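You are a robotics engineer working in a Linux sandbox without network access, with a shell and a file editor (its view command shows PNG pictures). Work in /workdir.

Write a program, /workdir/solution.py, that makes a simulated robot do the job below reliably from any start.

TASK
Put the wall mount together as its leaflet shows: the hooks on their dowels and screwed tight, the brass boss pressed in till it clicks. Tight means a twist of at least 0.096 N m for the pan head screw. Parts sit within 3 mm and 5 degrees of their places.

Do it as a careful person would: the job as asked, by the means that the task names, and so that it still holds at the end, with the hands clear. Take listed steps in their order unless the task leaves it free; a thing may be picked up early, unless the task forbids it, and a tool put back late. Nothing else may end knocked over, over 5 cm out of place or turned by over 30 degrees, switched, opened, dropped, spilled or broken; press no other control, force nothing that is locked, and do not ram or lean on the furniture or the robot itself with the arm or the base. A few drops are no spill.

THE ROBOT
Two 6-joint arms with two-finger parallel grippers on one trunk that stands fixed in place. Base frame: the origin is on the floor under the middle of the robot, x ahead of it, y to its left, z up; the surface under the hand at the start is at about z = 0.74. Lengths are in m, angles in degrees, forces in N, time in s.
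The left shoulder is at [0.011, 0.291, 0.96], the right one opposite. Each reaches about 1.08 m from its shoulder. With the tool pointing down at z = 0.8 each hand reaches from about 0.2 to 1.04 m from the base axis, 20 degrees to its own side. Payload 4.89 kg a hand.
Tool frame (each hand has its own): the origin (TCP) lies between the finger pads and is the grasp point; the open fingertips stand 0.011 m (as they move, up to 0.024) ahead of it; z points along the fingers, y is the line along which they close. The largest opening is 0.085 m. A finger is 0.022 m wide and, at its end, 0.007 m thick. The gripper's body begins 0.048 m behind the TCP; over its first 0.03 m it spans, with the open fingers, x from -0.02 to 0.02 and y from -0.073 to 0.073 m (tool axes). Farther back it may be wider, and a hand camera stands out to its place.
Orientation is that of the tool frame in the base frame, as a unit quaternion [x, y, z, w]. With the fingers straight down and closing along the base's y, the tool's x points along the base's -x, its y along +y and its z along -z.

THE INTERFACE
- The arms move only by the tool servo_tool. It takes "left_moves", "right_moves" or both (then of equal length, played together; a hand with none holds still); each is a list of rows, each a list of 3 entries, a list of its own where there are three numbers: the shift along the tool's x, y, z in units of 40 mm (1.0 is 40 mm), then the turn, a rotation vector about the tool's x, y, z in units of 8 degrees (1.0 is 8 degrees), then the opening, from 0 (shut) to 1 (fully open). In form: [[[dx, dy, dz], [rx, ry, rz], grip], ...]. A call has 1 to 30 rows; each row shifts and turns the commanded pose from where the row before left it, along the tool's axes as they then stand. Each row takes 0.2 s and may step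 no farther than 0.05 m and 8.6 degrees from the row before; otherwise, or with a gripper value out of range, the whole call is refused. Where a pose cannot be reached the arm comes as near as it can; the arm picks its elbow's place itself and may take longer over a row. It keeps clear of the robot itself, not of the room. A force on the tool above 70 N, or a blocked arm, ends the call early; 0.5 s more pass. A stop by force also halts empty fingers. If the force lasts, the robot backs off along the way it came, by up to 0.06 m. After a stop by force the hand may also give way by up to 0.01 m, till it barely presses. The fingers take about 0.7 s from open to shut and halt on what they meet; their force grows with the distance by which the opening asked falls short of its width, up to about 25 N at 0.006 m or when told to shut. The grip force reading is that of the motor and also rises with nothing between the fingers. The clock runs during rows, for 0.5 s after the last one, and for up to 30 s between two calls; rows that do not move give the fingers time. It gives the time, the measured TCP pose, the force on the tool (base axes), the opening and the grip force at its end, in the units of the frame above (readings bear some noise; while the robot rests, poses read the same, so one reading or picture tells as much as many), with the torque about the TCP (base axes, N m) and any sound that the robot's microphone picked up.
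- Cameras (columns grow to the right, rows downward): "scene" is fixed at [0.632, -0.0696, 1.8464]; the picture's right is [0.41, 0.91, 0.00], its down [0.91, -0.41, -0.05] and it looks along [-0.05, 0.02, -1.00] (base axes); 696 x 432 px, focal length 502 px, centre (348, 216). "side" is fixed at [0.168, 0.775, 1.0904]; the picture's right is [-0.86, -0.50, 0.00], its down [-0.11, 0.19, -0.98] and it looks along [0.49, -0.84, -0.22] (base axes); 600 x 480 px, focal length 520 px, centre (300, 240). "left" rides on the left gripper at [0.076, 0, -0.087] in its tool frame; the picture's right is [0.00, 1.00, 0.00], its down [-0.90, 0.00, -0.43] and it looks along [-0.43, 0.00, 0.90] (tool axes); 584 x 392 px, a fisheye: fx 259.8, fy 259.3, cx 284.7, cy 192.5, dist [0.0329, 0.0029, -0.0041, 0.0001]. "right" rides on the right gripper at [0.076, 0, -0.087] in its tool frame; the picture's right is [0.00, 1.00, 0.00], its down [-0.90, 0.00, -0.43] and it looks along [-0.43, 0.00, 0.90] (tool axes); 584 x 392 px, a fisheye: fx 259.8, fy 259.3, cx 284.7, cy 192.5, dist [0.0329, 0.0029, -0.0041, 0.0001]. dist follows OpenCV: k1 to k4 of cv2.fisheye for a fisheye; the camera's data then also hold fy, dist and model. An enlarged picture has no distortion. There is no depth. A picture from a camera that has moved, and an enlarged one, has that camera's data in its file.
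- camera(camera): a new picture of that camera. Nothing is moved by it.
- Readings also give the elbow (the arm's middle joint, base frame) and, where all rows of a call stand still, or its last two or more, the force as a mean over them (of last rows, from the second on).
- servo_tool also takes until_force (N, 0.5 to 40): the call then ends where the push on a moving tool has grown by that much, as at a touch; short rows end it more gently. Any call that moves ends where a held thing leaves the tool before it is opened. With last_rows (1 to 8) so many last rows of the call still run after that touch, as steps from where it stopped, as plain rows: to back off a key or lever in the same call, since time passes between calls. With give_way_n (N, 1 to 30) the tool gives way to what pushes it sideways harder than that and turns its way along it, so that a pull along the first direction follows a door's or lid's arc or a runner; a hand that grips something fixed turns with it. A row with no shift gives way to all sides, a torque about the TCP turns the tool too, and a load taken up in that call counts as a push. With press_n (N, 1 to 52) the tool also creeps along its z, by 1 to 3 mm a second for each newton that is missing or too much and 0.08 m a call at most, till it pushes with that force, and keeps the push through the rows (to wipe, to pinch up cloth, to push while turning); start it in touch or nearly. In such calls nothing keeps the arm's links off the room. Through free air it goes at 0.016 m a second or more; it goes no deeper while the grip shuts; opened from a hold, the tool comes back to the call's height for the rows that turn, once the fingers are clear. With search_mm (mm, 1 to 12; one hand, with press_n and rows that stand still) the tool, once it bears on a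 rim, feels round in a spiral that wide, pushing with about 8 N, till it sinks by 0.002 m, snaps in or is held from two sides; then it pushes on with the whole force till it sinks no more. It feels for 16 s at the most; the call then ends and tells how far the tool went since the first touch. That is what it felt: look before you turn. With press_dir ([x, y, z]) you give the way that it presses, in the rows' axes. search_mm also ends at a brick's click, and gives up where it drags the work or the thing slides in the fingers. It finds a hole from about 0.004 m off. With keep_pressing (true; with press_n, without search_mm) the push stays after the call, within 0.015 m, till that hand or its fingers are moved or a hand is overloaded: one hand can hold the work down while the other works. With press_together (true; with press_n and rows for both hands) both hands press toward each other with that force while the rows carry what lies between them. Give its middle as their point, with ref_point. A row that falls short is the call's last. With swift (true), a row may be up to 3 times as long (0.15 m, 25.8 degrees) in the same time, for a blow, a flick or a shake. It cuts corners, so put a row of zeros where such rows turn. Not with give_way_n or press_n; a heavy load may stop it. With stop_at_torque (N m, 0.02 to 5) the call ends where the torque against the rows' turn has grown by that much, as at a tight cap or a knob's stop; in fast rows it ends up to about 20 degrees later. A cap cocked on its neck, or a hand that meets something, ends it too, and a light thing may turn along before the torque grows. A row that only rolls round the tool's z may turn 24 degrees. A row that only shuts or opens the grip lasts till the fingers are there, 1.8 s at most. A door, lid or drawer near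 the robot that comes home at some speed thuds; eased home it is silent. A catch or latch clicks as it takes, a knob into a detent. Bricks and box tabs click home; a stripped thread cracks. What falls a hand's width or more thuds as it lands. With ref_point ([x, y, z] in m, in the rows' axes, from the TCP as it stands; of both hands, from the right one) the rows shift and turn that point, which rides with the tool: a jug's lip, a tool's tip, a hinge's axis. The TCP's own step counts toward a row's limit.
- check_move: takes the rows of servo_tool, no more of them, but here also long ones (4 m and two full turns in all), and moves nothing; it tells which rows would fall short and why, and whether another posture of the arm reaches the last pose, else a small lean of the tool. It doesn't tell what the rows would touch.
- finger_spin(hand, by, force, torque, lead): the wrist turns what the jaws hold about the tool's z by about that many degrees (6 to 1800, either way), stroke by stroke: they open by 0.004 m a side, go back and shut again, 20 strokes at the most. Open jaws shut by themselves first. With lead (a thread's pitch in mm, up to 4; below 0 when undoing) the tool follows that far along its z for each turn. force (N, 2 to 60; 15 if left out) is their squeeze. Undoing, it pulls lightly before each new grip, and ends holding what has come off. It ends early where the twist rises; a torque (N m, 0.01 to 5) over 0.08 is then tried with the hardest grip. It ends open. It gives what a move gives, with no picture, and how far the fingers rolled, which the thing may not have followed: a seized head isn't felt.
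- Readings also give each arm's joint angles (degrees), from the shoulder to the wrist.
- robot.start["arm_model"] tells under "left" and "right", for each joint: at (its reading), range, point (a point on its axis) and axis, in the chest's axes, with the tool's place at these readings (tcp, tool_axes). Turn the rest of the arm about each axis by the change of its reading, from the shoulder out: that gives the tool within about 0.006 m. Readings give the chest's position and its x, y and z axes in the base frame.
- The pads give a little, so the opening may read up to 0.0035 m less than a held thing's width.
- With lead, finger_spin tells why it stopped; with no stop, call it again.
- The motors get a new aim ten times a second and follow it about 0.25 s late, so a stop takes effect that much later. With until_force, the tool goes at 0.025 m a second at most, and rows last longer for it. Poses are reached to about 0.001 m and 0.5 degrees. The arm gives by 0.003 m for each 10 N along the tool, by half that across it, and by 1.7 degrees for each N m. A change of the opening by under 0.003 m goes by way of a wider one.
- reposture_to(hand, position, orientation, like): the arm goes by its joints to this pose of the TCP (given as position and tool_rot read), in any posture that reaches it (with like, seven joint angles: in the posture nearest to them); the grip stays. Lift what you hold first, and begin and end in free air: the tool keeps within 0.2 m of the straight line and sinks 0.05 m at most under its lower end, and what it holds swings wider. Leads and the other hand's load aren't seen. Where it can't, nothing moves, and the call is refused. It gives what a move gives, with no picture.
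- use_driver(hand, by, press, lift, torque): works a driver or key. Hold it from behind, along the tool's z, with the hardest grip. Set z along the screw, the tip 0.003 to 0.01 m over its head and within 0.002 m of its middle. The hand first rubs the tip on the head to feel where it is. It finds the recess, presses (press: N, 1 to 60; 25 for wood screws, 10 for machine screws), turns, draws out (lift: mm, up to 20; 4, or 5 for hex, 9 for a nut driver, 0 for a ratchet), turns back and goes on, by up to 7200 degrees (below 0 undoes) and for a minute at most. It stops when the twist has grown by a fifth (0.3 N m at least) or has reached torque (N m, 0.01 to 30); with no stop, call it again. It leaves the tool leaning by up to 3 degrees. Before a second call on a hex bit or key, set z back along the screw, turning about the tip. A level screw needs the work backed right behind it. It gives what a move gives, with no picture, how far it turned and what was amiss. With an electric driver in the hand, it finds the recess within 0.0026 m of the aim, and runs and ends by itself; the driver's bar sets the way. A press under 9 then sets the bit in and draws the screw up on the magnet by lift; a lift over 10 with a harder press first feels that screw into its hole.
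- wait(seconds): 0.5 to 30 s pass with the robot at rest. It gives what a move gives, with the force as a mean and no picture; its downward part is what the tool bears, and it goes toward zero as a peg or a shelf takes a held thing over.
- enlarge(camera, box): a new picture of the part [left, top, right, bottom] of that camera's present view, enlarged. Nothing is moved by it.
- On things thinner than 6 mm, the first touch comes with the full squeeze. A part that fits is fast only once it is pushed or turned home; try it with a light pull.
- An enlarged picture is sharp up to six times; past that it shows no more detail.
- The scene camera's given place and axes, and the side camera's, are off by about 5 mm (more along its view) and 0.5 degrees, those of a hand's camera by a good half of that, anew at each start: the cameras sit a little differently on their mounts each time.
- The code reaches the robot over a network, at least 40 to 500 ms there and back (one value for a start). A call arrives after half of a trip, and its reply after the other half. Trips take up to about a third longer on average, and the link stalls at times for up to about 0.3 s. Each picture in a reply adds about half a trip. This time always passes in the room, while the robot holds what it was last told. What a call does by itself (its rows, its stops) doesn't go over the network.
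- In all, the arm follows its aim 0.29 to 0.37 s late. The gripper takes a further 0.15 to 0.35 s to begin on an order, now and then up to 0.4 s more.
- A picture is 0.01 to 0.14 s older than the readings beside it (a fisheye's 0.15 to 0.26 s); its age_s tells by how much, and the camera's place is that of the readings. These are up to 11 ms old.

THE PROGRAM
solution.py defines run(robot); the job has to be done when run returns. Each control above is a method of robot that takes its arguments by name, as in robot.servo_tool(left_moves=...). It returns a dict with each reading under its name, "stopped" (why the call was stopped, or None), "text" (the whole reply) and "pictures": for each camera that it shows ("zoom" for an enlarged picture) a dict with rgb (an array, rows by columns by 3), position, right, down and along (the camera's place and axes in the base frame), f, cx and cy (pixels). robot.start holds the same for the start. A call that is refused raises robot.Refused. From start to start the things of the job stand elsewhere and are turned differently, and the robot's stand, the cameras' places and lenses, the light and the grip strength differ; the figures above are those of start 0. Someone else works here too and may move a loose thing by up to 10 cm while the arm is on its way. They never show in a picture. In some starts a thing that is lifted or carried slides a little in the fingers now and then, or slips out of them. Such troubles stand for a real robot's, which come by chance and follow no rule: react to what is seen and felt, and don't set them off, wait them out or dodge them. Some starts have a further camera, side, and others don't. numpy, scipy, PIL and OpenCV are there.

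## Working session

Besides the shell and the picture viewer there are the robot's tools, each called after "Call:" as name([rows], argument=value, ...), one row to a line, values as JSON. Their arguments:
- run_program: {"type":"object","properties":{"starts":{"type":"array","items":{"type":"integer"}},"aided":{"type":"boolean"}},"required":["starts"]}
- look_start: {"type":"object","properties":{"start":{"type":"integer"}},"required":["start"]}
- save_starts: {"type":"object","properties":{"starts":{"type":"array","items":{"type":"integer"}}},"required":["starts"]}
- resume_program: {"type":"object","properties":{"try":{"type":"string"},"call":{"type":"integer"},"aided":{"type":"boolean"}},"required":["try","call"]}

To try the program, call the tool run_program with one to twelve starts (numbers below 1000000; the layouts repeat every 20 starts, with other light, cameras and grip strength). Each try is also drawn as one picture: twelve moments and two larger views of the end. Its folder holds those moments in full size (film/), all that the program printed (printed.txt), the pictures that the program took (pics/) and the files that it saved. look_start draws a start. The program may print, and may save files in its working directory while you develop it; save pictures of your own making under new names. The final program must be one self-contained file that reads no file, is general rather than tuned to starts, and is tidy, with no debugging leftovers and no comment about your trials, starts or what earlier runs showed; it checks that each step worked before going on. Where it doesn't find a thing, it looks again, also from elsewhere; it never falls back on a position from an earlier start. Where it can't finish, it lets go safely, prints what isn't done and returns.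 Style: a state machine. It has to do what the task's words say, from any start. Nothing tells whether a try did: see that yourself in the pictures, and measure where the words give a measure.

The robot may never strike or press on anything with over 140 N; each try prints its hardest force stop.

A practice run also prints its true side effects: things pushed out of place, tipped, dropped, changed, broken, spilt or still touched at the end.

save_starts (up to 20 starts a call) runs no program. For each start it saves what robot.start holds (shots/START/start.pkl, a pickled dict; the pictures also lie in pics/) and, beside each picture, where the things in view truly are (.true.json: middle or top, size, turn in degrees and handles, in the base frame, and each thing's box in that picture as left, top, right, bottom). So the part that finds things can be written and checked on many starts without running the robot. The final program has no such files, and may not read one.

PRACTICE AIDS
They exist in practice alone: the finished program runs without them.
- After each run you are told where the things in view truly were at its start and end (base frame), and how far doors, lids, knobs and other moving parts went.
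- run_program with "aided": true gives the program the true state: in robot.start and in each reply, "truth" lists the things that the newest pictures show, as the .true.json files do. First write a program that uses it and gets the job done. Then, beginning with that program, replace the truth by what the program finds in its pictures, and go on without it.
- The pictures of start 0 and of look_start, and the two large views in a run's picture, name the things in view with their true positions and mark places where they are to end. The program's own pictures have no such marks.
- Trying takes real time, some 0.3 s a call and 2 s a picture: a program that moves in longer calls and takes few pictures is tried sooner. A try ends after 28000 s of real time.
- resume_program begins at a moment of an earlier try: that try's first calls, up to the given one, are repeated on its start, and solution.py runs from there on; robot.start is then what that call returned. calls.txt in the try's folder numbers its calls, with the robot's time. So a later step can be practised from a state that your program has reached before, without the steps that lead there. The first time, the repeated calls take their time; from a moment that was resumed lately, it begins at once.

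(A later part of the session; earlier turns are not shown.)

```bash
cd /workdir; cat src/p4.py
```

```text
# ---------------------------------------------------------------- moving and looking

class Hands:
    """Moves the arms and takes their pictures."""

    def __init__(self, robot):
        self.robot = robot
        self.arms = [Arm(name, robot.start) for name in ("left", "right")]
        self.workplace = None
        self.heard = ""
        self.observer_shift = np.zeros(3)

    def other(self, arm):
        return self.arms[arm is self.arms[0]]

    def missing(self):
        """The kinds of part of which one is neither in a hand nor at a known place."""
        known = self.workplace.parts + [arm.grasp.part for arm in self.arms if arm.grasp]
        return [kind for kind in KINDS if sum(part.kind is kind for part in known) < kind.count]

    def call(self, control, **arguments):
        reply = getattr(self.robot, control)(**arguments)
        for arm in self.arms:
            arm.read(reply)
        self.heard += reply.get("heard") or ""
        return reply

    def follow(self, arm, poses, **options):
        """Send the hand through the poses and let it come to rest; tells why it stopped short, if it did."""
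        steps = [inverse(before) @ pose for before, pose in zip([arm.aim, *poses], poses)] + [np.eye(4)]
        rows = [[(place_of(step) / 0.04).tolist(), (turn_vector(step) / 8).tolist(), arm.opening / FULL_OPENING]
                for step in steps]
        for first in range(0, len(rows), 30):
            stopped = self.call("servo_tool", **{arm.name + "_moves": rows[first:first + 30]}, **options)["stopped"]
            if stopped:
                return stopped
        arm.aim = [arm.aim, *poses][-1]
        return None

    def move(self, arm, poses):
        stopped = self.follow(arm, poses)
        if stopped or np.linalg.norm(place_of(arm.pose) - place_of(arm.aim)) > 0.015:
            arm.aim = arm.pose
            raise Mishap(f"the {arm.name} hand did not get through: {stopped}")
        self.check_hold(arm)

    def check_hold(self, arm):
        if arm.grasp and not arm.opening and not arm.holds():
            raise Mishap(f"the {arm.grasp.part.kind.name} has left the fingers")

    def go(self, arm, goal, step=0.02):
        """Move in a straight line."""
        self.move(arm, arm.between(arm.aim, goal, step, 8))

    def travel(self, arm, goal):
        """Move over whatever is in the way, with the other arm out of it."""
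        other = self.other(arm)
        route = Room(self.workplace).route(arm, goal)
        if route is None:
            raise Mishap(f"the {arm.name} hand finds no way")
        if goal is not arm.rest and too_close(arm, route, other, other.aim):
            self.travel(other, other.rest)
        self.move(arm, route)

    def settle(self, arm, goal, tolerance):
        """Go to the pose and take out what the readings show to be left over."""
        self.go(arm, goal)
        for _ in range(4):
            error = goal @ inverse(arm.pose)
            miss = place_of(goal) - place_of(arm.pose)
            if np.linalg.norm(miss * (1, 1, 0.5)) < tolerance and np.linalg.norm(turn_vector(error)) < 0.35:
                break
            arm.aim = placed(turn(turn_vector(error), -0.7) @ goal, place_of(goal) - 0.7 * miss)
            self.go(arm, goal)

    def lower(self, arm, level, force, step):
        """Go straight down to this height of the tool; tells whether something stopped the hand before."""
        goal = raised(arm.aim, level - arm.aim[2, 3])
        before = arm.force[2]
        stopped = self.follow(arm, arm.between(arm.aim, goal, step, 8), until_force=force)
        if stopped:
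            arm.aim = raised(goal, arm.pose[2, 3] - level - max(arm.force[2] - before, 0) * GIVE)
        self.check_hold(arm)
        return bool(stopped)

    def grip(self, arm, opening):
        arm.opening = opening
        self.follow(arm, [])

    def weigh(self, arm):
        """What the resting hand bears."""
        return -np.mean([self.call("wait", seconds=0.5)[arm.name + "_wrist_force"][2] for _ in range(3)])

    def look(self, arm, point, span):
        """An enlarged view, about span wide at the point, from this arm's camera."""
        lens, local = arm.lens, carry(inverse(arm.pose @ CAMERA), point)
        size = np.array(lens["rgb"].shape[1::-1])
        angle = math.atan2(math.hypot(*local[:2]), local[2])
        centre = (lens["cx"], lens["cy"]) + lens["f"] * angle * (1 + lens["dist"][0] * angle ** 2) * unit(local[:2])
        half = np.clip(lens["f"] * math.atan(span / 2 / np.linalg.norm(local)), size[0] / 12, 160)
        centre = np.clip(centre, half + 1, size - half - 1)
        reply = self.robot.enlarge(camera=arm.name, box=np.r_[centre - half, centre + half].tolist())
        self.heard += reply.get("heard") or ""
        return View(reply["pictures"]["zoom"], arm.mount, [(each.pose, hand_boxes(each.width)) for each in self.arms])

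    def look_twice(self, arm, point, span):
        """Views from this hand and from the other one, whose place is put right by what was last found of it."""
        views = [self.look(each, point, span) for each in (arm, self.other(arm))]
        views[1].displace(self.observer_shift)
        return views

    def look_from(self, point, heading, slope, distance, span):
        """A view of the point from whichever empty hand gets to that viewpoint more easily; None if neither does."""
        goal, room = viewpoint(point, heading, slope, distance), Room(self.workplace)
        arms = [arm for arm in self.arms if not arm.grasp and arm.reaches(goal)
                and min(room.gaps(arm, goal, FULL_OPENING)) > 0.015 and room.route(arm, goal)]
        if not arms:
            return None, None
        arm = min(arms, key=lambda arm: awkwardness(arm, goal))
        arm.opening = FULL_OPENING
        self.travel(arm, goal)
        return arm, self.look(arm, point, span)

    def watch(self, arm, tool, points):
        """Bring the other hand to where it sees the points from the side while this hand is at that pose."""
        other, centre, room = self.other(arm), points.mean(0), Room(self.workplace)
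        own_sight = unit(centre - place_of(tool @ CAMERA))
        things = self.workplace.things() + ([(arm.grasp.part.kind.shape, tool @ arm.grasp.held)] if arm.grasp else [])

        def merit(post):
            camera = post @ CAMERA
            eye, sight = place_of(camera), unit(centre - place_of(camera))
            if (sight @ camera[:3, 2] < 0.88 or not other.reaches(post) or too_close(arm, [tool], other, post)
                    or min(room.gaps(other, post, FULL_OPENING)) < 0.015):
                return -1.0
            hands = [(tool, hand_boxes(arm.width)), (post, hand_boxes(FULL_OPENING))]
            seen = 1 - (hidden(points, eye, things) | behind_hands(points, eye, hands)).mean()
            return seen ** 2 * np.linalg.norm(np.cross(sight, own_sight)) * min(0.36 / np.linalg.norm(centre - eye), 1)

        posts = [viewpoint(centre, -other.side * heading, slope, distance)
                 for heading in (75, 90, 60, 105, 45, 120, 30) for slope in (55, 45) for distance in (0.34, 0.39)]
        best = max(posts, key=merit)
        if merit(best) > max(1.25 * merit(other.aim), 0):
            other.opening = FULL_OPENING
            self.travel(other, best)


def sight_plaque(view, plaque, others=()):
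    """Fit the plaque in a close view, up to 3 cm from where it is thought to be."""
    spots = place_of(plaque) + lattice((-0.03, -0.03, 0), (0.03, 0.03, 0), 2.5 * MM)
    rests = [turn(Z, heading) @ placed(plaque, (0, 0, 0)) for heading in (-1.5, 0, 1.5)]
    fits = [fit([view], PLAQUE, guess, [5, 5, 5, 0.3, 0.3, 2], 6 * MM, others=others)
            for guess in [plaque] + scan(view, PLAQUE, rests, spots, 2.5 * MM, 3)]
    return max(fits, key=lambda found: found.score)


def levelled(pose, height):
    return shift(*pose[:2, 3], height) @ turn(Z, heading_of(pose))


def calibrate(hands, arm, veer):
    """Find how this arm's camera sits on its hand, from views of the plaque's holes; gives the plaque's pose."""
    plaque, sightings = hands.workplace.plaque, []
    for heading, slope, distance in ((-70, 45, 0.26), (0, 15, 0.22), (55, 35, 0.23), (0, 48, 0.25),
                                     (-35, 25, 0.27), (-100, 30, 0.24)):
        centre = carry(plaque, BOSS_HOLE)
        goal = viewpoint(centre, arm.side * heading + veer, slope, distance)
        if len({view for view, _, _ in sightings}) == 4 or not arm.reaches(goal):
            continue
        hands.travel(arm, goal)
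        view = hands.look(arm, centre, 0.2)
        found = sight_plaque(view, plaque)
        if found.score < 0.25:
            continue
        plaque = levelled(found.pose, plaque[2, 3])
        for hole, radius in PLAQUE_HOLES:
            seen = find_hole(view, carry(found.pose, hole), radius, 2.5 * MM)
            if seen is not None:
                sightings.append((view, hole, view.project(seen)))
    if len(sightings) < 11:
        raise Mishap(f"the {arm.name} camera shows too few of the plaque's holes")

    def mount_and_plaque(x):
        return shift(x[:3] * MM) @ turn(x[3:6], 1), shift(x[6:9] * MM) @ plaque @ turn(Z, x[9])

    def misfit(x):
        mount, pose = mount_and_plaque(x)
        errors = [x[:6] / (3, 3, 5, 0.3, 0.3, 0.3), x[8:9] / 1.0]
        for view, hole, uv in sightings:
            view.remount(mount)
            errors.append((view.project(carry(pose, hole)) - uv) * view.pixel(carry(pose, hole)) / (0.2 * MM))
        return np.concatenate(errors)

    arm.mount, plaque = mount_and_plaque(least_squares(misfit, np.zeros(10), loss="soft_l1").x)
    return plaque


# ---------------------------------------------------------------- finding the parts

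SURE = 0.4


def refit(view, workplace, part, reach):
    """Fit a resting part again near where it was."""
    shape, others = part.kind.shape, workplace.things(but=part)
    if part.kind is DRIVERS and part.upright:
        bore = carry(workplace.board, STAND_SPOT) + STAND.high[2] * Z
        return fit([view], shape, part.pose, [1, 1, 0, 1, 1, 0], reach, frame=shift(bore), others=others)
    freedom = [reach / MM, reach / MM, 0, 0, 0, 0 if part.kind.round and part.upright else 6]
    return fit([view], shape, part.pose, freedom, reach, shift(part.middle), others=others)


def plausible(view, workplace, kind, pose):
    """Whether a part could be there: it has the right colour and is not inside something else."""
    body = carry(pose, 0.7 * kind.shape.cloud + 0.3 * kind.shape.middle)
    board = carry(workplace.board, lattice((-0.18, -0.42, BOARD), (0.13, 0.42, BOARD), 0.01))
    board = board[view.shows(board) & (workplace.floor(board) < workplace.board[2, 3] - 0.01)]
    if len(board) > 30 and not kind.redness[0] < view.redness(body) - view.redness(board) < kind.redness[1]:
        return False
    x, y, z = carry(inverse(workplace.board), body).T
    if ((x > 0.15) & (np.abs(y) < 0.2)).mean() > 0.5:
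        return False
    return not any(shape.inside(carry(inverse(other), body)).mean() > 0.15 for shape, other in workplace.things())


def look_over(hands, arm, view, centre, reach, fallen=False):
    """Bring the list of parts up to date: drop what has gone from this view, and search it for what is missing."""
    workplace = hands.workplace
    for part in [part for part in workplace.parts if part.loose]:
        found = refit(view, workplace, part, 3 * MM)
        if found.seen > 0.75 and found.score < 0.2:
            found = refit(hands.look(arm, part.middle, 3 * part.kind.shape.radius), workplace, part, 3 * MM)
            if found.score < 0.2:
                workplace.parts.remove(part)
    if not hands.missing():
        return
    for shape, pose in workplace.things():
        found = fit([view], shape, pose, [1.5, 1.5, 0, 0, 0, 0], 2 * MM)
        view.discount(visible_edges(view, shape, found.pose)[0], MM)
    for kind in hands.missing():
        rests = kind.standing + kind.fallen * fallen
        guesses = scan(view, kind.shape, rests, workplace.spots(centre, reach, kind.grain), kind.grain, 8)
        fits = [refit(view, workplace, Part(kind, pose), kind.grain) for pose in guesses]
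        fits = sorted((found for found in fits if found.seen > 0.45 and found.score > 0.22), key=lambda found: -found.score)
        for found in fits[:4]:
            if kind in hands.missing() and plausible(view, workplace, kind, found.pose):
                part = Part(kind, found.pose)
                found = refit(hands.look(arm, part.middle, 3 * kind.shape.radius), workplace, part, 2 * MM)
                if found.score > SURE and found.seen > 0.45:
                    workplace.parts.append(Part(kind, found.pose))
                    view.discount(visible_edges(view, kind.shape, found.pose)[0], MM)


@dataclass
class Mark:
    """What a part is aimed at: a hole's mouth, or the top of a part that stands in a hole."""
    centre: np.ndarray
    radius: float
    part: Part = None

    @property
    def outline(self):
        return self.centre + (self.radius + MM) * ring_of(12) + MM * Z

    def find(self, view, others):
        if not self.part:
            return find_hole(view, self.centre, self.radius, 5 * MM)
        shape, slides = self.part.kind.shape, lattice((-3, -3, 0), (3, 3, 0), 1) * SLIDE_STEP
        found = pin_down([view], shape, [self.part.pose], slides, [2, 2, 0, 0, 0, 0],
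                         floor=self.centre[2] - 8 * MM, others=others)
        return carry(found.pose, shape.high[2] * Z) if found.score > 0.25 and found.seen > 0.4 else None


def fit_held(views, arm, others):
    """Find the part between the fingers, where it may have slid or swung."""
    grasp = arm.grasp
    pose = arm.pose @ grasp.held
    frame = placed(arm.pose, carry(pose, grasp.point))
    step = min(math.degrees(SLIDE_STEP / np.linalg.norm(grasp.point)), 4)
    swings = sorted(step * np.arange(-12, 13), key=abs)
    poses = [frame @ turn(Y, angle) @ inverse(frame) @ pose for angle in swings]
    slides = lattice((-8, 0, -5), (8, 0, 13), 1) * SLIDE_STEP @ arm.pose[:3, :3].T
    rock = 3 if grasp.point is HOOK_WAIST else 1
    return pin_down(views, grasp.part.kind.shape, poses, slides, [2, 1, 2, rock, step, rock], grasp.point, arm.pose, others=others)


def fit_seated(views, part, home, depth, **cover):
    """Find a part that is at home or stands up to depth above it."""
    slides = lattice((-3, -3, -1), (3, 3, depth / SLIDE_STEP + 1), 1) * SLIDE_STEP
    freedom = [1.5, 1.5, 2, 1.5, 1.5, 0 if part.kind.round else 2]
    return pin_down(views, part.kind.shape, [home], slides, freedom, **cover)
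```

```bash
cd /workdir; cat src/p5.py
```

```text
# ---------------------------------------------------------------- the state machine

class State(enum.Enum):
    FIND_PLAQUE = enum.auto()
    CALIBRATE = enum.auto()
    SURVEY = enum.auto()
    NEXT_STEP = enum.auto()
    SEARCH = enum.auto()
    RELOCATE = enum.auto()
    APPROACH = enum.auto()
    PICK = enum.auto()
    SET_DOWN = enum.auto()
    AIM = enum.auto()
    INSERT = enum.auto()
    RELEASE = enum.auto()
    CHECK = enum.auto()
    PRESS = enum.auto()
    DRIVE = enum.auto()
    TRY_TWIST = enum.auto()
    WITHDRAW = enum.auto()
    RECOVER = enum.auto()
    GIVE_UP = enum.auto()
    FINISH = enum.auto()
    DONE = enum.auto()


@dataclass(eq=False)
class Step:
    words: str
    kind: Kind
    side: int = None    # which of the two holes or screws
    part: Part = None   # what was fitted, once the step is done
    setbacks: int = 0

    @property
    def drives(self):
        return self.kind is DRIVERS and self.side is not None


SIDES = ("left", "right")
DOWEL_DEPTH, BOSS_DEPTH, SCREW_LENGTH = 15 * MM, 8 * MM, 24 * MM
DRIVING_TWIST, TIGHT = 0.2, 0.16    # N m; the task asks for 0.096 at least
MOST_SETBACKS = 12
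TILES = [(-0.03, y) for y in (0.33, 0.11, -0.33, -0.11)]
OUTSKIRTS = [(0.2, 0.36), (0, 0.5), (-0.2, 0.3), (-0.2, 0), (-0.2, -0.3), (0, -0.5), (0.2, -0.36)]


def stowing():
    return Step("put the screwdriver back", DRIVERS)


class Assembly:
    """The leaflet's steps. Each state is the method of its name, which gives the next state."""

    def __init__(self, robot):
        self.robot, self.hands, self.workplace = robot, Hands(robot), None
        self.steps = ([Step(f"put in the {SIDES[side]} dowel", DOWELS, side) for side in (1, 0)]
                      + [Step(f"put on the {SIDES[side]} hook", HOOKS, side) for side in (1, 0)]
                      + [Step(f"put in the {SIDES[side]} screw", SCREWS, side) for side in (0, 1)]
                      + [Step(f"tighten the {SIDES[side]} screw", DRIVERS, side) for side in (0, 1)]
                      + [stowing(), Step("press in the boss", BOSSES)])
        self.step, self.undone = self.steps[0], []
        self.grasp = self.seat = self.mark = None
        self.calibrated = {}
        self.clues = []                 # where to look first for a missing part; None once it has been looked for
        self.plaque_in_doubt = self.tight = False
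        self.pecks = self.presses = self.driver_weight = 0

    def run(self):
        state = State.FIND_PLAQUE
        while state is not State.DONE:
            try:
                state = getattr(self, state.name.lower())()
            except (Mishap, self.robot.Refused) as trouble:
                print(f"Setback while about to {self.step.words}: {trouble}")
                self.step.setbacks += 1
                state = State.GIVE_UP if self.step.setbacks > MOST_SETBACKS else State.RECOVER

    def fitted(self, kind, side):
        return next(step.part for step in self.steps if step.kind is kind and step.side == side)

    def loose_parts(self):
        return [part for part in self.workplace.parts if part.kind is self.step.kind and part.loose]

    def holding(self):
        return self.grasp and self.grasp.arm.grasp

    def clicked(self):
        return self.step.kind is BOSSES and "snap" in self.hands.heard

    def target(self, step):
        """The seat of this step's part and the mark to aim it at."""
        plaque, board = self.workplace.plaque, self.workplace.board
        if step.kind is DOWELS:
            hole = carry(plaque, DOWEL_HOLES[step.side])
            return Seat(placed(plaque, hole - DOWEL_DEPTH * Z), DOWEL_DEPTH, 7 * MM), Mark(hole, 4.17 * MM)
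        if step.kind is HOOKS:
            dowel, proud = self.fitted(DOWELS, step.side), DOWEL.high[2] - DOWEL_DEPTH
            top = carry(dowel.pose, DOWEL.high[2] * Z)
            return Seat(placed(plaque, (*top[:2], plaque[2, 3])), proud, 8 * MM, spins=[0]), Mark(top, 4 * MM, dowel)
        if step.kind is SCREWS:
            bore = carry(self.fitted(HOOKS, step.side).pose, HOOK_BORE)
            return Seat(placed(plaque, bore - HOOK_BORE[2] * Z), HOOK_BORE[2], 6 * MM), Mark(bore, 2.75 * MM)
        if step.kind is BOSSES:
            hole = carry(plaque, BOSS_HOLE)
            return Seat(placed(plaque, hole - BOSS_DEPTH * Z), BOSS_DEPTH, 4 * MM), Mark(hole, 6.27 * MM)
        if step.drives:
            screw = self.fitted(SCREWS, step.side)
            head = carry(screw.pose, SCREW.high[2] * Z)
            return Seat(placed(plaque, head), 0, 0, lean=4), Mark(head, 4.5 * MM, screw)
        foot = carry(board, STAND_SPOT)
        return Seat(placed(board, foot), STAND.high[2], 0.03, spins=[0]), Mark(foot + STAND.high[2] * Z, 3.7 * MM)

    # ------------------------------------------------------------ getting to know the workplace

    def find_plaque(self):
        """Get a first idea of the plaque's place from the fixed cameras."""
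        spots, best = lattice((0.35, -0.3, 0.7705), (0.9, 0.25, 0.7705), 0.008), Fit(None, 0, 0)
        for camera in ("scene", "side"):
            if best.score < 0.35 and camera in self.robot.start["pictures"]:
                view = View(self.robot.camera(camera=camera)["pictures"][camera])
                guesses = scan(view, PLAQUE, [turn(Z, heading) for heading in (-8, -4, 0, 4, 8)], spots, 0.008, 4)
                fits = [fit([view], PLAQUE, guess, [8, 8, 0, 0, 0, 4], 6 * MM) for guess in guesses]
                best = max([best, *fits], key=lambda found: found.score)
        if best.score < 0.3:
            for arm in self.hands.arms:
                self.hands.go(arm, raised(arm.rest, 0.02 * self.step.setbacks), 0.045)
            raise Mishap("the plaque is not to be seen")
        self.workplace = self.hands.workplace = Workplace(best.pose)
        self.workplace.parts.append(Part(DRIVERS, best.pose @ shift(STAND_SPOT)))
        return State.CALIBRATE

    def calibrate(self):
        workplace, veer = self.workplace, 25 * math.sin(2 * self.step.setbacks)
        for arm in self.hands.arms[::-1]:
            if arm not in self.calibrated:
                self.calibrated[arm] = workplace.board = workplace.plaque = calibrate(self.hands, arm, veer)
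        left, right = (self.calibrated[arm] for arm in self.hands.arms)
        middle = shift((place_of(left) + place_of(right)) / 2)
        workplace.board = workplace.plaque = middle @ turn(Z, (heading_of(left) + heading_of(right)) / 2)
        workplace.parts[0].pose = workplace.board @ shift(STAND_SPOT)
        return State.SURVEY

    def look_around(self, centre, heading, slope, distance, fallen):
        arm, view = self.hands.look_from(centre, heading, slope, distance, 0.86 * distance)
        if view:
            look_over(self.hands, arm, view, centre, 0.55 * distance, fallen)

    def survey(self):
        for x, y in TILES:
            self.look_around(carry(self.workplace.board, (x, y, BOARD)), 0, 22, 0.43, fallen=False)
        return State.NEXT_STEP

    def search(self):
        """Look for what is missing: where it was last seen, then all over from one side after another."""
        board, clues = self.workplace.board, self.clues or []
        lookouts = [(clue, heading, slope, 0.34) for heading, slope in ((0, 15), (60, 30), (-60, 30)) for clue in clues]
        lookouts += [(carry(board, (x, y, BOARD)), heading, 25, 0.4) for heading in (-50, 50, 0) for x, y in TILES]
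        lookouts += [(carry(board, (x, y, BOARD)), 0, 15, 0.4) for x, y in OUTSKIRTS]
        for centre, heading, slope, distance in lookouts:
            if self.hands.missing():
                self.look_around(centre, heading + 9 * self.step.setbacks % 27, slope, distance, fallen=True)
        self.clues = None
        if not self.loose_parts():
            self.step.setbacks += MOST_SETBACKS // 2
            raise Mishap(f"the {self.step.kind.name} is not to be found")
        return State.NEXT_STEP

    def relocate(self):
        """Look at the whole plaque again, and move what is fitted to it along with it."""
        workplace, self.plaque_in_doubt = self.workplace, False
        riders = [part for part in workplace.parts if not part.loose]
        for heading in (0, -30, 30):
            view = self.hands.look_from(place_of(workplace.plaque), heading, 20, 0.3, 0.26)[1]
            found = view and sight_plaque(view, workplace.plaque, [(part.kind.shape, part.pose) for part in riders])
            if found and found.score > 0.3:
                change = levelled(found.pose, workplace.plaque[2, 3]) @ inverse(workplace.plaque)
                workplace.plaque = change @ workplace.plaque
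                for part in riders:
                    part.pose = change @ part.pose
                return State.NEXT_STEP
        raise Mishap("the plaque does not lie where it did")

    # ------------------------------------------------------------ fetching a part

    def next_step(self):
        waiting = [step for step in self.steps if not step.part]
        if not waiting:
            return State.FINISH
        workplace, arms = self.workplace, self.hands.arms
        self.step, self.pecks, self.presses = waiting[0], 0, 0
        if self.plaque_in_doubt:
            return State.RELOCATE
        self.seat, self.mark = self.target(self.step)
        if self.holding():
            if self.can_seat(self.seat):
                return State.AIM
            self.seat = None
        elif not self.loose_parts() or (self.clues is not None and self.hands.missing()):
            return State.SEARCH
        else:
            self.grasp = plan_grasp(workplace, arms, self.loose_parts(), self.seat)
            if self.grasp:
                return State.APPROACH
        if self.step.drives:
            self.steps.insert(self.steps.index(self.step), stowing())
            raise Mishap("the screwdriver has to be taken anew from its stand")
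        self.step.setbacks += 1
        if self.holding():
            return State.SET_DOWN
        (self.grasp, self.seat), self.mark = plan_relay(workplace, arms, self.loose_parts(), self.seat), None
        return State.APPROACH

    def can_seat(self, seat):
        """Whether the part can be brought to the seat as it is held."""
        slid = np.linalg.norm(carry(self.grasp.held, self.grasp.point))
        return not (self.step.drives and slid > 0.02) and complete(self.grasp, seat, Room(self.workplace))

    def approach(self):
        """Hover over the part and see that it, and what is round it, are still as they were."""
        hands, workplace, grasp = self.hands, self.workplace, self.grasp
        arm, part = grasp.arm, grasp.part
        self.clues = [part.middle]
        arm.opening = grasp.width + FINGER_PLAY
        hands.travel(arm, raised(part.pose @ inverse(grasp.held), grasp.hover))
        look_over(hands, arm, hands.look(arm, part.middle, 0.24), part.middle, 0.13)
        if part not in workplace.parts:
            raise Mishap(f"the {part.kind.name} is not where it was")
        found = refit(hands.look(arm, part.middle, 2.6 * part.kind.shape.radius), workplace, part, 3 * MM)
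        if found.score < 0.25:
            workplace.parts.remove(part)
            raise Mishap(f"the {part.kind.name} is not where it was")
        part.pose = found.pose
        if Room(workplace).leeway(arm, part.pose @ inverse(grasp.held), arm.opening, grasp.hover) < MM:
            raise Mishap(f"there is no room for the fingers at the {part.kind.name}")
        return State.PICK

    def pick(self):
        """Take the part and lift it till the fingers would be clear of it, had it stayed behind."""
        hands, workplace, grasp = self.hands, self.workplace, self.grasp
        arm, part = grasp.arm, grasp.part
        tool = part.pose @ inverse(grasp.held)
        to_the_floor = Room(workplace).gaps(arm, tool, grasp.width)[1] < 1.5 * MM
        hands.settle(arm, raised(tool, grasp.overlap + 8 * MM), 1.2 * MM)
        if hands.lower(arm, tool[2, 3] - 2.5 * MM * to_the_floor, 5, 5 * MM) and arm.pose[2, 3] > tool[2, 3] + 2.5 * MM:
            raise Mishap(f"the fingers met something at the {part.kind.name}")
        hands.grip(arm, 0)
        workplace.parts.remove(part)
        grasp.held = inverse(arm.pose) @ part.pose
        grasp.held[1, 3] -= carry(grasp.held, grasp.point)[1]
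        arm.grasp, hands.heard = grasp, ""
        hands.check_hold(arm)
        hands.go(arm, raised(arm.aim, grasp.overlap + 3 * MM), 6 * MM)
        return State.AIM if self.mark else State.SET_DOWN

    def let_go(self):
        """Open the fingers and draw them off the part."""
        hands, grasp = self.hands, self.grasp
        arm = grasp.arm
        grasp.part.pose = arm.pose @ grasp.held
        hands.grip(arm, grasp.width + FINGER_PLAY)
        arm.grasp, self.clues = None, [grasp.part.middle]
        back = arm.aim @ shift(0, 0, -0.016)
        hands.move(arm, arm.between(arm.aim, back, 8 * MM, 8) + arm.between(back, raised(back, grasp.hover - 0.014), 0.012, 8))

    def set_down(self):
        """Put the part down on a free spot."""
        hands, workplace, grasp = self.hands, self.workplace, self.grasp
        arm, part = grasp.arm, grasp.part
        if not self.seat:
            rests = [rest_at(spot, part, part.pose) for spot in workplace.free_spots(part, place_of(arm.pose))]
            rests += [rest_at(spot, part, arm.pose @ grasp.held) for spot in workplace.free_spots(part, place_of(arm.pose))]
            self.seat = next((rest for rest in rests if complete(grasp, rest, Room(workplace))), rests[-1])
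        tool = seat_tool(self.seat, grasp)
        hands.travel(arm, raised(tool, 0.02))
        hands.lower(arm, tool[2, 3] - 6 * MM, 3, 1.5 * MM)
        self.let_go()
        return State.NEXT_STEP

    # ------------------------------------------------------------ fitting it

    def hover(self):
        """A pose over the seat from which the hand's own camera sees the mark past the part."""
        grasp, room = self.grasp, Room(self.workplace)
        arm, over = grasp.arm, seat_tool(self.seat, grasp, self.seat.depth + 0.016)
        across = over[:3, 1] * np.sign(over[:3, 1] @ (arm.side * Y - 0.3 * X))
        away = unit((place_of(over) - place_of(over @ CAMERA)) * (1, 1, 0))
        options = [shift(way * reach * MM) @ over for reach in (0, 12, 18, 24, 32) for way in (across, away, -across)]

        def covered(tool):
            if not arm.reaches(tool) or min(room.gaps(arm, tool, arm.width, loaded=True)) < 6 * MM:
                return 2.0
            eye, things = place_of(tool @ CAMERA), self.workplace.things() + [(grasp.part.kind.shape, tool @ grasp.held)]
            rim = self.mark.centre + 1.3 * (self.mark.outline - self.mark.centre)
            return (hidden(rim, eye, things) | behind_hands(rim, eye, [(tool, hand_boxes(arm.width))])).mean()

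        return min(options, key=covered)

    def aim(self):
        """Carry the part over its seat and see both at once, with this hand's camera and from the side."""
        hands, workplace, grasp, mark = self.hands, self.workplace, self.grasp, self.mark
        arm, shape = grasp.arm, grasp.part.kind.shape
        tool = self.hover()
        hands.travel(arm, tool)
        body = carry(tool @ grasp.held, shape.cloud[shape.cloud[:, 2] < 0.075])
        body = body[::max(len(body) // 40, 1)]
        facing = -hands.other(arm).side * Y
        hands.watch(arm, tool, np.vstack([mark.outline] * 3 + [body - 2 * shape.high[1] * facing]))
        hands.check_hold(arm)
        both = np.vstack([mark.outline, body])
        views = hands.look_twice(arm, (both.min(0) + both.max(0)) / 2, np.linalg.norm(np.ptp(both, axis=0)) + 0.02)
        others = workplace.things(but=mark.part) + [(shape, arm.pose @ grasp.held)]
        here, there = (mark.find(view, others) for view in views)
        if here is not None and there is not None and np.linalg.norm(here - there) < 3.5 * MM:
            hands.observer_shift = hands.observer_shift + here - there
            views[1].displace(here - there)
        found = fit_held(views, arm, workplace.things())
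        if found.score < 0.25:
            raise Mishap(f"the {grasp.part.kind.name} is not to be made out between the fingers")
        grasp.held = inverse(arm.pose) @ found.pose
        if here is None and there is None:
            self.plaque_in_doubt = self.step.setbacks > 0
            raise Mishap("the place for the part is not to be seen")
        seen = there if here is None else here
        self.seat.pose, mark.centre = shift(seen - mark.centre) @ self.seat.pose, seen
        if not self.can_seat(replace(self.seat, spins=[grasp.spin])):
            raise Mishap(f"the {grasp.part.kind.name} has slid too far in the fingers")
        return State.DRIVE if self.step.drives else State.INSERT

    def insert(self):
        """Lower the part into its seat; where it lands on the rim, lift it and try again close by."""
        hands, grasp, seat = self.hands, self.grasp, self.seat
        arm = grasp.arm
        rim = seat_tool(seat, grasp, seat.depth)
        for _ in range(3):
            wander = 0.3 * MM * math.sqrt(max(self.pecks - 1, 0)) * turn(Z, 137.5 * self.pecks)[:3, 0]
            self.pecks += 1
            hands.settle(arm, shift(wander) @ raised(rim, 3 * MM), 0.5 * MM)
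            hands.lower(arm, rim[2, 3] - 4 * MM, 3, 1.2 * MM)
            if self.clicked():
                return State.RELEASE
            if arm.pose[2, 3] < rim[2, 3] - 2.2 * MM:
                home = seat_tool(seat, grasp, grasp.short)
                hands.lower(arm, home[2, 3] - 1.5 * MM * (not grasp.short), 4, 2 * MM)
                return State.RELEASE
            hands.go(arm, raised(arm.aim, 4 * MM))
        if self.pecks % 12 == 0:
            raise Mishap(f"the {grasp.part.kind.name} does not go in")
        return State.AIM

    def release(self):
        self.let_go()
        return State.CHECK

    def check(self):
        """See how the part sits, and go on, press it home, or take it for loose again."""
        workplace, part, home = self.workplace, self.grasp.part, self.seat.pose
        kind, shape = part.kind, part.kind.shape
        workplace.parts = [other for other in workplace.parts if other is not part]
        views = self.hands.look_twice(self.grasp.arm, carry(home, shape.middle) + 4 * MM * Z, 2.6 * shape.radius + 8 * MM)
        found = fit_seated(views, part, home, min(self.seat.depth, 0.016), others=workplace.things())
        if found.score < 0.22 and not self.clicked():
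            raise Mishap(f"the {kind.name} is not to be seen in its place")
        part.pose = home if self.clicked() else found.pose
        workplace.parts.append(part)
        proud, silent = part.pose[2, 3] - home[2, 3], kind is BOSSES and not self.clicked()
        if kind in (DOWELS, HOOKS, BOSSES) and (proud > 2 * MM or silent) and self.presses < 3:
            return State.PRESS
        if proud > 3 * MM or (kind is HOOKS and abs(heading_of(inverse(home) @ part.pose)) > 1.6):
            raise Mishap(f"the {kind.name} does not sit right")
        if silent:
            print("The boss is pressed home, but no click was heard.")
        part.loose, self.step.part = kind is DRIVERS, part
        return State.NEXT_STEP

    def press(self):
        """Push the part home with the shut fingertips."""
        hands, part, arm = self.hands, self.grasp.part, self.grasp.arm
        room, top = Room(self.workplace, but=part), part.kind.shape.high[2] + fingertip(0)
        home = place_of(self.seat.pose) + top * Z
        tools = [placed(pointing(heading, lean), home) for lean in (0, 10) for heading in range(-165, 180, 15)]
        tools = [tool for tool in tools if room.leeway(arm, tool, 0, 0.03) > 4 * MM]
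        if not tools:
            raise Mishap(f"there is no room to press the {part.kind.name}")
        tool = min(tools, key=lambda tool: np.linalg.norm(turn_vector(inverse(arm.aim) @ tool)) + 5 * tilt_of(tool @ DOWN))
        self.presses += 1
        hands.grip(arm, 0)
        over = raised(tool, part.pose[2, 3] - self.seat.pose[2, 3] + 5 * MM)
        hands.travel(arm, raised(over, 0.012))
        hands.settle(arm, over, MM)
        hands.lower(arm, home[2] - 0.02, 25 + 5 * self.presses if part.kind is BOSSES else 12, 1.5 * MM)
        hands.go(arm, raised(tool, 0.04), 8 * MM)
        hands.grip(arm, 0.05)
        return State.CHECK

    # ------------------------------------------------------------ driving a screw

    def drive(self):
        """Set the bit over the screw's head and turn the screw till it resists."""
        hands, arm, self.tight = self.hands, self.grasp.arm, False
        hands.settle(arm, seat_tool(self.seat, self.grasp, 5 * MM), MM)
        self.driver_weight = hands.weigh(arm)
        for _ in range(5):
            stopped = hands.call("use_driver", hand=arm.name, by=7200, press=10, lift=4, torque=DRIVING_TWIST)["stopped"]
            arm.aim = arm.pose
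            hands.check_hold(arm)
            if stopped:
                return State.TRY_TWIST if "twist" in stopped else State.WITHDRAW
        return State.WITHDRAW

    def try_twist(self):
        """Turn on in small steps till the screw bears the twist, then ease the bit back to the middle of its play."""
        hands, arm = self.hands, self.grasp.arm
        for _ in range(36):
            hands.follow(arm, [arm.aim @ turn(Z, 1)] * 3, press_n=10)
            self.tight = arm.torque[2] > TIGHT
            if self.tight:
                break
        arm.aim = placed(arm.aim, place_of(arm.pose))
        hands.go(arm, arm.aim @ turn(Z, -4.5))
        return State.WITHDRAW

    def withdraw(self):
        """Ease the bit out of the head; where it sticks and the plaque comes along, set that down and rock the bit."""
        hands, workplace, arm, screw = self.hands, self.workplace, self.grasp.arm, self.mark.part
        start, tip = arm.aim, shift(place_of(arm.pose @ self.grasp.held))
        for attempt in range(12):
            poses = []
            for row in range(25):
                rock = turn(turn(Z, 30 * row)[:3, 0], min(0.5 * attempt, 2) * (row < 23))
                twist = turn(Z, attempt % 3 + 1.2 * math.sin(row * math.pi / 3))
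                poses.append(raised(tip @ rock @ inverse(tip) @ start @ twist, 6.5 * MM * (row / 24) ** 1.5))
            hands.move(arm, poses)
            if hands.weigh(arm) < self.driver_weight + 1.4:
                break
            hands.go(arm, start, 1.5 * MM)
        else:
            self.step.setbacks += MOST_SETBACKS
            raise Mishap("the bit does not come out of the screw")
        hands.go(arm, raised(arm.aim, 0.016), 4 * MM)
        home = placed(workplace.plaque, carry(self.fitted(HOOKS, self.step.side).pose, HOOK_BORE) - SCREW_LENGTH * Z)
        found = fit_seated(hands.look_twice(arm, carry(home, 0.03 * Z), 0.05), screw, home, 0.014,
                           floor=home[2, 3] + SCREW_LENGTH - MM,
                           others=workplace.things(but=screw) + [(DRIVER, arm.pose @ self.grasp.held)])
        if found.score > 0.25:
            screw.pose = placed(home, place_of(found.pose))
        if not self.tight or (found.score > 0.25 and found.pose[2, 3] > home[2, 3] + 4.5 * MM):
            raise Mishap("the screw is not yet down and tight")
        screw.pose, self.step.part = home, screw
        return State.NEXT_STEP

    # ------------------------------------------------------------ setbacks and the end

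    def recover(self):
        """Get the hands clear after a setback, and find out where things stand."""
        hands, grasp = self.hands, self.grasp
        if self.holding() and not grasp.arm.holds():
            pose = grasp.arm.pose @ grasp.held
            hands.grip(grasp.arm, grasp.width + FINGER_PLAY)
            grasp.arm.grasp, self.clues = None, [place_of(pose), grasp.part.middle]
            if self.mark and not self.step.drives and apart(place_of(pose), self.mark.centre) < 0.04:
                hands.go(grasp.arm, raised(grasp.arm.aim, 0.04), 0.01)
                return State.CHECK
        if not self.workplace:
            return State.FIND_PLAQUE
        for arm in hands.arms:
            if arm.pose[2, 3] < self.workplace.board[2, 3] + 0.1:
                hands.go(arm, raised(arm.aim, 0.02), 0.01)
        return State.NEXT_STEP if len(self.calibrated) == 2 else State.CALIBRATE

    def give_up(self):
        """Leave the remaining steps undone, but for putting back a screwdriver that is in the hand."""
        stow = self.step.drives and self.holding() and not self.undone
        self.undone += [step.words for step in self.steps if not step.part and step.words not in self.undone]
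        self.steps = [step for step in self.steps if step.part]
        if stow:
            self.step = stowing()
            self.steps.append(self.step)
            return State.RECOVER
        return State.FINISH

    def finish(self):
        """Put down what is still held, take the hands away and tell what is not done."""
        for arm in self.hands.arms if self.workplace else []:
            try:
                if arm.grasp:
                    self.seat = None
                    self.set_down()
                self.hands.travel(arm, arm.rest)
            except (Mishap, self.robot.Refused) as trouble:
                print(f"The {arm.name} hand stays where it is: {trouble}")
                self.hands.grip(arm, FULL_OPENING)
        for words in self.undone:
            print(f"Not done: {words}")
        return State.DONE


def run(robot):
    Assembly(robot).run()
```

```bash
cd /workdir; cat dev.py sm.py t7.py t8.py t9.py t10.py t11.py
```

```text
import pickle,glob,time,sys
exec(''.join(open(f).read() for f in sorted(glob.glob('/workdir/src/p[0-9].py'))))
from PIL import Image
from tr import truth
np.set_printoptions(precision=2,suppress=True,linewidth=200)
def load(f): return pickle.load(open(f,'rb'))
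def mountof(x): x=np.array(x); return shift(x[:3]*MM)@turn(x[3:],1)
CAL0={'left':mountof([ 0.37,-1.42,-0.49,-0.07,0.08,-0.06]),'right':mountof([ 0.16,-0.18,-2.02,0.03,0.19,-0.33])}
def rgb_of(view): return np.clip(np.exp(view.logs)-12,0,255).astype(np.uint8)
def draw(im,view,shape,pose,col=(255,0,0),sc=1):
    eye=carry(inverse(pose),view.eye); p,t,w=shape.edges(eye); p=carry(pose,p[~shape.hides(p,eye)])
    p=p[view.shows(p)]
    for u,v in (view.project(p)*sc).astype(int): cv2.circle(im,(u,v),1 if sc*view.f>1000 else 0,col,-1)
    return im
def sheet(ims,out='v/a.png',cols=4,size=400):
    ims=[cv2.resize(i,(size,size*i.shape[0]//i.shape[1]),interpolation=cv2.INTER_AREA) for i in ims]
    h=max(i.shape[0] for i in ims); W=np.zeros((h*((len(ims)+cols-1)//cols),size*cols,3),np.uint8)
    for k,i in enumerate(ims): W[h*(k//cols):h*(k//cols)+i.shape[0],size*(k%cols):size*(k%cols+1)]=i
    Image.fromarray(W).save(out)
def getview(run,n):
    pic,a=load('runs/%s/v/%03d.pkl'%(run,n)); pic=dict(pic,rgb=cv2.imdecode(pic['rgb'],1)); v=View(pic,*a); v.rgb=pic['rgb']; v.n=n; return v
SH=dict(DOWEL=DOWEL,SCREW=SCREW,BOSS=BOSS,DRIVER=DRIVER,HOOK=HOOK,PLAQUE=PLAQUE)
def show(run,ns,cols=4,size=400,who=None,out='v/a.png',minscore=0.0):
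    fits=load('runs/%s/fits.pkl'%run); ims=[]
    for n in ns:
        v=getview(run,n); im=v.rgb.copy()
        c=[f for f in fits if n in f[0] and f[1] in SH and (who is None or f[4] in who) and f[3]>minscore]
        for name in {f[1] for f in c}:
            f=max([f for f in c if f[1]==name],key=lambda f:f[3]); v.eye=f[5][f[0].index(n)]; draw(im,v,SH[name],f[2])
        cv2.putText(im,str(n),(5,25),0,0.8,(255,255,0),2); ims.append(im)
    sheet(ims,out,cols,size)
"""summary of run logs: python3 sm.py 010 [start]"""
import sys, glob, re
for d in sorted(glob.glob("runs/%s_start%s" % (sys.argv[1], sys.argv[2] if len(sys.argv) > 2 else "*")), key=lambda d: int(d.split("start")[1])):
    print("=====", d)
    cur, line = None, ""
    for l in open(d + "/log.txt"):
        t = l[:6].strip(); b = l[7:].strip()
        m = re.match(r"== (\w+) (.*)", b)
        if m:
            if m[1] not in ("NEXT_STEP",) and m[2] != cur:
                if line: print(line)
                cur = m[2]; line = "%4.0f %s:" % (float(t), " ".join(cur.split()[-2:]))
            if m[1] != "NEXT_STEP": line += " " + m[1][:3]
        elif b.startswith("PRINT"): line += " [[" + b.split(": ", 1)[-1] + "]]"
        elif b.startswith("fit fit_held"):
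            m = re.search(r"\] (\S+) seen \S+ at .* d \[(.*)\] dr \[(.*)\]", b); d_ = [float(x) for x in m[2].split()]; r_ = [float(x) for x in m[3].split()]
            if not line.endswith(")"): line += "(%s d%.0f r%.0f)" % (m[1], sum(x * x for x in d_) ** .5, sum(x * x for x in r_) ** .5)
            else: line = line[:-1] + "+)" if not line.endswith("+)") else line
        elif b.startswith("mark") and "None" in b: line += "?"
        elif "'until_force': 3}" in b: line += "."
        elif "use_dr" in b and b.startswith("#"): line += " %s" % (re.search(r"'turned': (-?\d+)", b) or "00")[1] + ("!" + re.search(r"'stopped': '([^']*)", b)[1][4:14] if "stopped" in b else "")
        elif b.startswith("hang"): line += " h" + b.split()[1]
        if "'heard'" in b: line += " <" + re.search(r"'heard': '([^']*)", b)[1] + ">"
        if "Traceback" in b: line += " TRACEBACK"
    print(line, "END", t)
from dev import *
def world(s):
    T=truth(s); P=np.array([t for t in T if 'plaque' in t['name']][0]['centre']); P[2]=.7705
    W=Workplace(shift(P))
    for t in T:
        for n,K in (('dowel',DOWELS),('hook',HOOKS),('head screw',SCREWS),('boss',BOSSES),('driver',DRIVERS)):
            if n in t['name']:
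                c=np.array([*t['centre'][:2],t['foot_top_z'][0]])
                W.parts.append(Part(K,shift(c)@(turn(Z,t['yaw']+90)@shift(.0155,0,0) if K is HOOKS else np.eye(4))))
    return W
if __name__=='__main__':
  for s in range(20):
    d=load(f'shots/{s}/start.pkl'); arms=[Arm(n,d) for n in ('left','right')]; W=world(s); out=[]; t=time.time()
    for K,seats in ((DOWELS,[Seat(W.plaque@shift(h-.015*Z),.015,.007) for h in DOWEL_HOLES]),(HOOKS,[Seat(W.plaque@shift(h),.015,.008) for h in DOWEL_HOLES]),(SCREWS,[Seat(W.plaque@shift(h),.011,.006) for h in PILOT_HOLES]),(BOSSES,[Seat(W.plaque@shift(BOSS_HOLE-.008*Z),.008,.004)])):
        for seat in seats[::-1]:
            G=[(plan_grasp(W,arms,p,seat),p) for p in W.parts if p.kind is K and p.loose]
            G=[g for g in G if g[0]]
            if not G: out.append(K.name+' NONE'); p=[p for p in W.parts if p.kind is K and p.loose][0]
            else:
                g,p=min(G,key=lambda g:g[0].cost)
                out.append('%s %s c%d l%d s%d/%d sh%d'%(K.name[0],g.arm.name[0],g.cost,round(tilt_of(g.held@DOWN)),g.arm.posture(p.pose@inverse(g.held))[1],g.arm.posture(seat_tool(seat,g))[1],g.short*1e3))
            p.pose,p.loose=seat.pose,False
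    print(s,'%.0fs'%(time.time()-t),' | '.join(out),flush=True)
from t7 import *
class FakeRobot:
    class Refused(Exception): pass
    def __init__(s,d): s.start=d
def asm(s):
    d=load(f'shots/{s}/start.pkl'); A=Assembly(FakeRobot(d)); A.workplace=A.hands.workplace=world(s); return A
if __name__=='__main__':
  for s in range(int(sys.argv[1]),20,2):
    A=asm(s); W=A.workplace; out=[]; t=time.time()
    for st in A.steps:
        A.step=st; seat,mark=A.target(st)
        if st.kind is DRIVERS and st is not A.steps[6]:
            ok=complete(g,seat,Room(W)); out.append('D%s sh%d sp%d'%(ok,g.short*1e3,g.spin))
            if not st.drives: W.parts.append(g.part)
            continue
        g=plan_grasp(W,A.hands.arms,A.loose_parts(),seat)
        if not g: out.append(st.kind.name+' NONE'); p=A.loose_parts()[0]
        else:
            p=g.part; out.append('%s %s c%d l%d s%d/%d sh%d'%(st.kind.name[0],g.arm.name[0],g.cost,round(tilt_of(g.held@DOWN)),g.arm.posture(p.pose@inverse(g.held))[1],g.arm.posture(seat_tool(seat,g))[1],g.short*1e3))
        if st.kind is DRIVERS: W.parts.remove(p); continue
        p.pose,p.loose,st.part=seat.pose@turn(Z,g.spin if g else 0),False,p
    print(s,'%.0fs'%(time.time()-t),' | '.join(out),flush=True)
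from t8 import *
rng=np.random.default_rng(int(sys.argv[1]))
for trial in range(int(sys.argv[2])):
  for idx in [int(a) for a in sys.argv[3].split(',')]:
    s=int(rng.integers(20)); A=asm(s); W=A.workplace
    for st in A.steps[:idx]:
        A.step=st
        if st.kind is DRIVERS:
            st.part=1; continue
        p=A.loose_parts()[0]; p.pose,p.loose,st.part=A.target(st)[0].pose,False,p
    st=A.step=A.steps[idx]; seat,mark=A.target(st); p=A.loose_parts()[0]; W.parts.remove(p); K=st.kind
    cloud=W.cloud()
    while True:
        spot=carry(W.board,(rng.uniform(-.16,.1),rng.uniform(-.35,.35),0)); spot[2]=W.floor(spot)
        k=int(rng.integers(len(K.fallen))); pose=shift(spot)@K.fallen[k]; body=carry(pose,K.shape.cloud)
        if np.ptp(W.floor(body))==0 and np.linalg.norm(body[::3,None]-cloud[cloud[:,2]>spot[2]+.002],axis=2).min()>.003: break
    p.pose=pose; W.parts.append(p); t=time.time()
    g=plan_grasp(W,A.hands.arms,[p],seat); how='direct'
    if not g:
        try: g,rest=plan_relay(W,A.hands.arms,[p],seat); how='relay'
        except Mishap: how='NONE'
    print(s,K.name,'at',((spot-place_of(W.board))*1e3).round(),'axis',pose[:3,2].round(2),how,'%.0fs'%(time.time()-t), '' if not g else '%s cost %d lean %d seatlean %d short %d'%(g.arm.name,g.cost,tilt_of(p.pose@inverse(g.held)@DOWN),tilt_of(g.held@DOWN),g.short*1e3),flush=True)
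from t8 import *
def setup(s,idx,at,axis):
    A=asm(s); W=A.workplace
    for st in A.steps[:idx]:
        A.step=st
        if st.kind is DRIVERS: st.part=1; continue
        p=A.loose_parts()[0]; p.pose,p.loose,st.part=A.target(st)[0].pose,False,p
    st=A.step=A.steps[idx]; seat,mark=A.target(st); p=A.loose_parts()[0]; K=st.kind
    rest=min(K.fallen,key=lambda r:np.linalg.norm(r[:3,2]-axis)); spot=carry(W.board,np.array(at)*MM); spot[2]=W.floor(spot); p.pose=shift(spot)@rest
    return A,W,p,seat
if __name__=='__main__':
  for s,idx,at,axis in ((13,5,(28,18,0),(.7,.7,.08)),(19,1,(95,130,0),(-.97,.26,0)),(17,1,(-90,-321,0),(-.26,.97,0)),(0,9,(-109,347,0),(.5,.29,.82))):
    A,W,p,seat=setup(s,idx,at,axis); room=Room(W)
    print('==',p.kind.name,at)
    for tool,point,width,lean in holds(p,W.floor(p.middle)):
        if lean<=15: print(lean,tool[:3,0].round(2),[a.reaches(tool) for a in A.hands.arms],[round(room.leeway(a,tool,width+FINGER_PLAY,.045)*1e3,1) for a in A.hands.arms],np.array(room.gaps(A.hands.arms[0],tool,width+FINGER_PLAY))*1e3)
    for spot in W.free_spots(p,p.middle):
        t=time.time()
        print((spot-place_of(W.board))*1e3,[bool(plan_grasp(W,A.hands.arms,[Part(p.kind,rest_at(spot,p,turn(Z,h)@p.pose).pose)],seat)) for h in range(0,360,45)],[bool(plan_grasp(W,A.hands.arms,[p],rest_at(spot,p,turn(Z,h)@p.pose))) for h in range(0,360,45)],round(time.time()-t),flush=True)
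from dev import *
import re
cases=[]
for d in sorted(glob.glob('runs/01[234]_start*')):
    origin=None; last=None; words=''; pend=[]
    for l in open(d+'/log.txt'):
        m=re.search(r'cal \w+ \[.*?\] \[.*?\] \[(.*?)\]',l)
        if m: origin=(np.array(m[1].split(),float)/1e3).round(3); pl=np.array(m[1].split(),float)/1e3
        m=re.search(r'== (\w+) (.*)',l)
        if m: words=m[2]
        m=re.search(r'mark (\d+) ',l)
        if m:
            side=0 if 'left' in words else 1
            if 'dowel' in words: c,r=DOWEL_HOLES[side],4.17*MM
            elif 'boss' in words: c,r=BOSS_HOLE,6.27*MM
            elif 'put in' in words: c,r=PILOT_HOLES[side]+11*MM*Z,2.75*MM
            elif 'back' in words: c,r=STAND_SPOT+.05*Z,3.7*MM
            else: continue
            cases.append((d[5:],int(m[1]),pl+c,r,words.split()[-1],'None' in l))
pickle.dump(cases,open('/tmp/cases.pkl','wb'))
def fh(view, centre, radius, reach, ch):
    img=(view.logs@np.array(ch,np.float32)).astype(np.float32)
    rim = ring_of(40)
    grid = np.arange(-reach, reach + 1e-6, max(0.4 * MM, reach / 20))
    tries = centre + np.array([(x, y, 0) for x in grid for y in grid])
    band = max(0.7 * MM, 1.5 * view.pixel(centre))
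    outer, inner = (sample(img, view.project(tries[:, None] + rim * (radius + k * band))) for k in (1, -1))
    contrast = np.minimum(outer - inner, 0.35).mean(1)
    centre = tries[contrast.argmax()]
    sh=view.shows(centre + rim * (radius + band)).mean()
    offsets = np.linspace(-1.3 * band, 1.3 * band, 41)
    design = np.c_[rim[:, :2], np.ones(len(rim))]
    for _ in range(2):
        rays = view.project(centre + rim[:, None] * (radius + offsets)[:, None])
        rise = cv2.GaussianBlur(np.gradient(np.exp(sample(img, rays)), axis=1), (9, 1), 0)
        peak = np.maximum(rise - 0.5 * rise.max(1, keepdims=True), 0) + 1e-9
        gap, trust = peak @ offsets / peak.sum(1), np.ones(len(rim))
        for _ in range(4):
            answer = np.linalg.lstsq(design * trust[:, None], gap * trust, rcond=None)[0]
            trust = 1 / np.sqrt(1 + ((design @ answer - gap) / (0.12 * band)) ** 2)
        centre = centre + [answer[0], answer[1], 0]
    return centre,contrast.max(),sh,answer[2]/band,trust.mean()
if __name__=='__main__':
  R={}
  for d,n,c,r,w,none in cases:
    v=getview(d,n); o=[fh(v,c,r,5*MM,ch) for ch in ((1,0,0),(0,1,0),(0,.5,.5))]
    R.setdefault(w,[]).append([x[1:] for x in o]+[[np.linalg.norm(o[0][0]-o[k][0])*1e3 for k in (1,2,1,2)]])
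    if none: print(d,n,w,' | '.join('%s c%.2f sh%.2f dr%.2f t%.2f'%(((x[0]-c)*1e3)[:2],*x[1:]) for x in o))
  for w,a in R.items():
    a=np.array(a); print(w,len(a)); print(np.percentile(a,[5,50,95],axis=0).transpose(1,2,0).reshape(4,-1))
```

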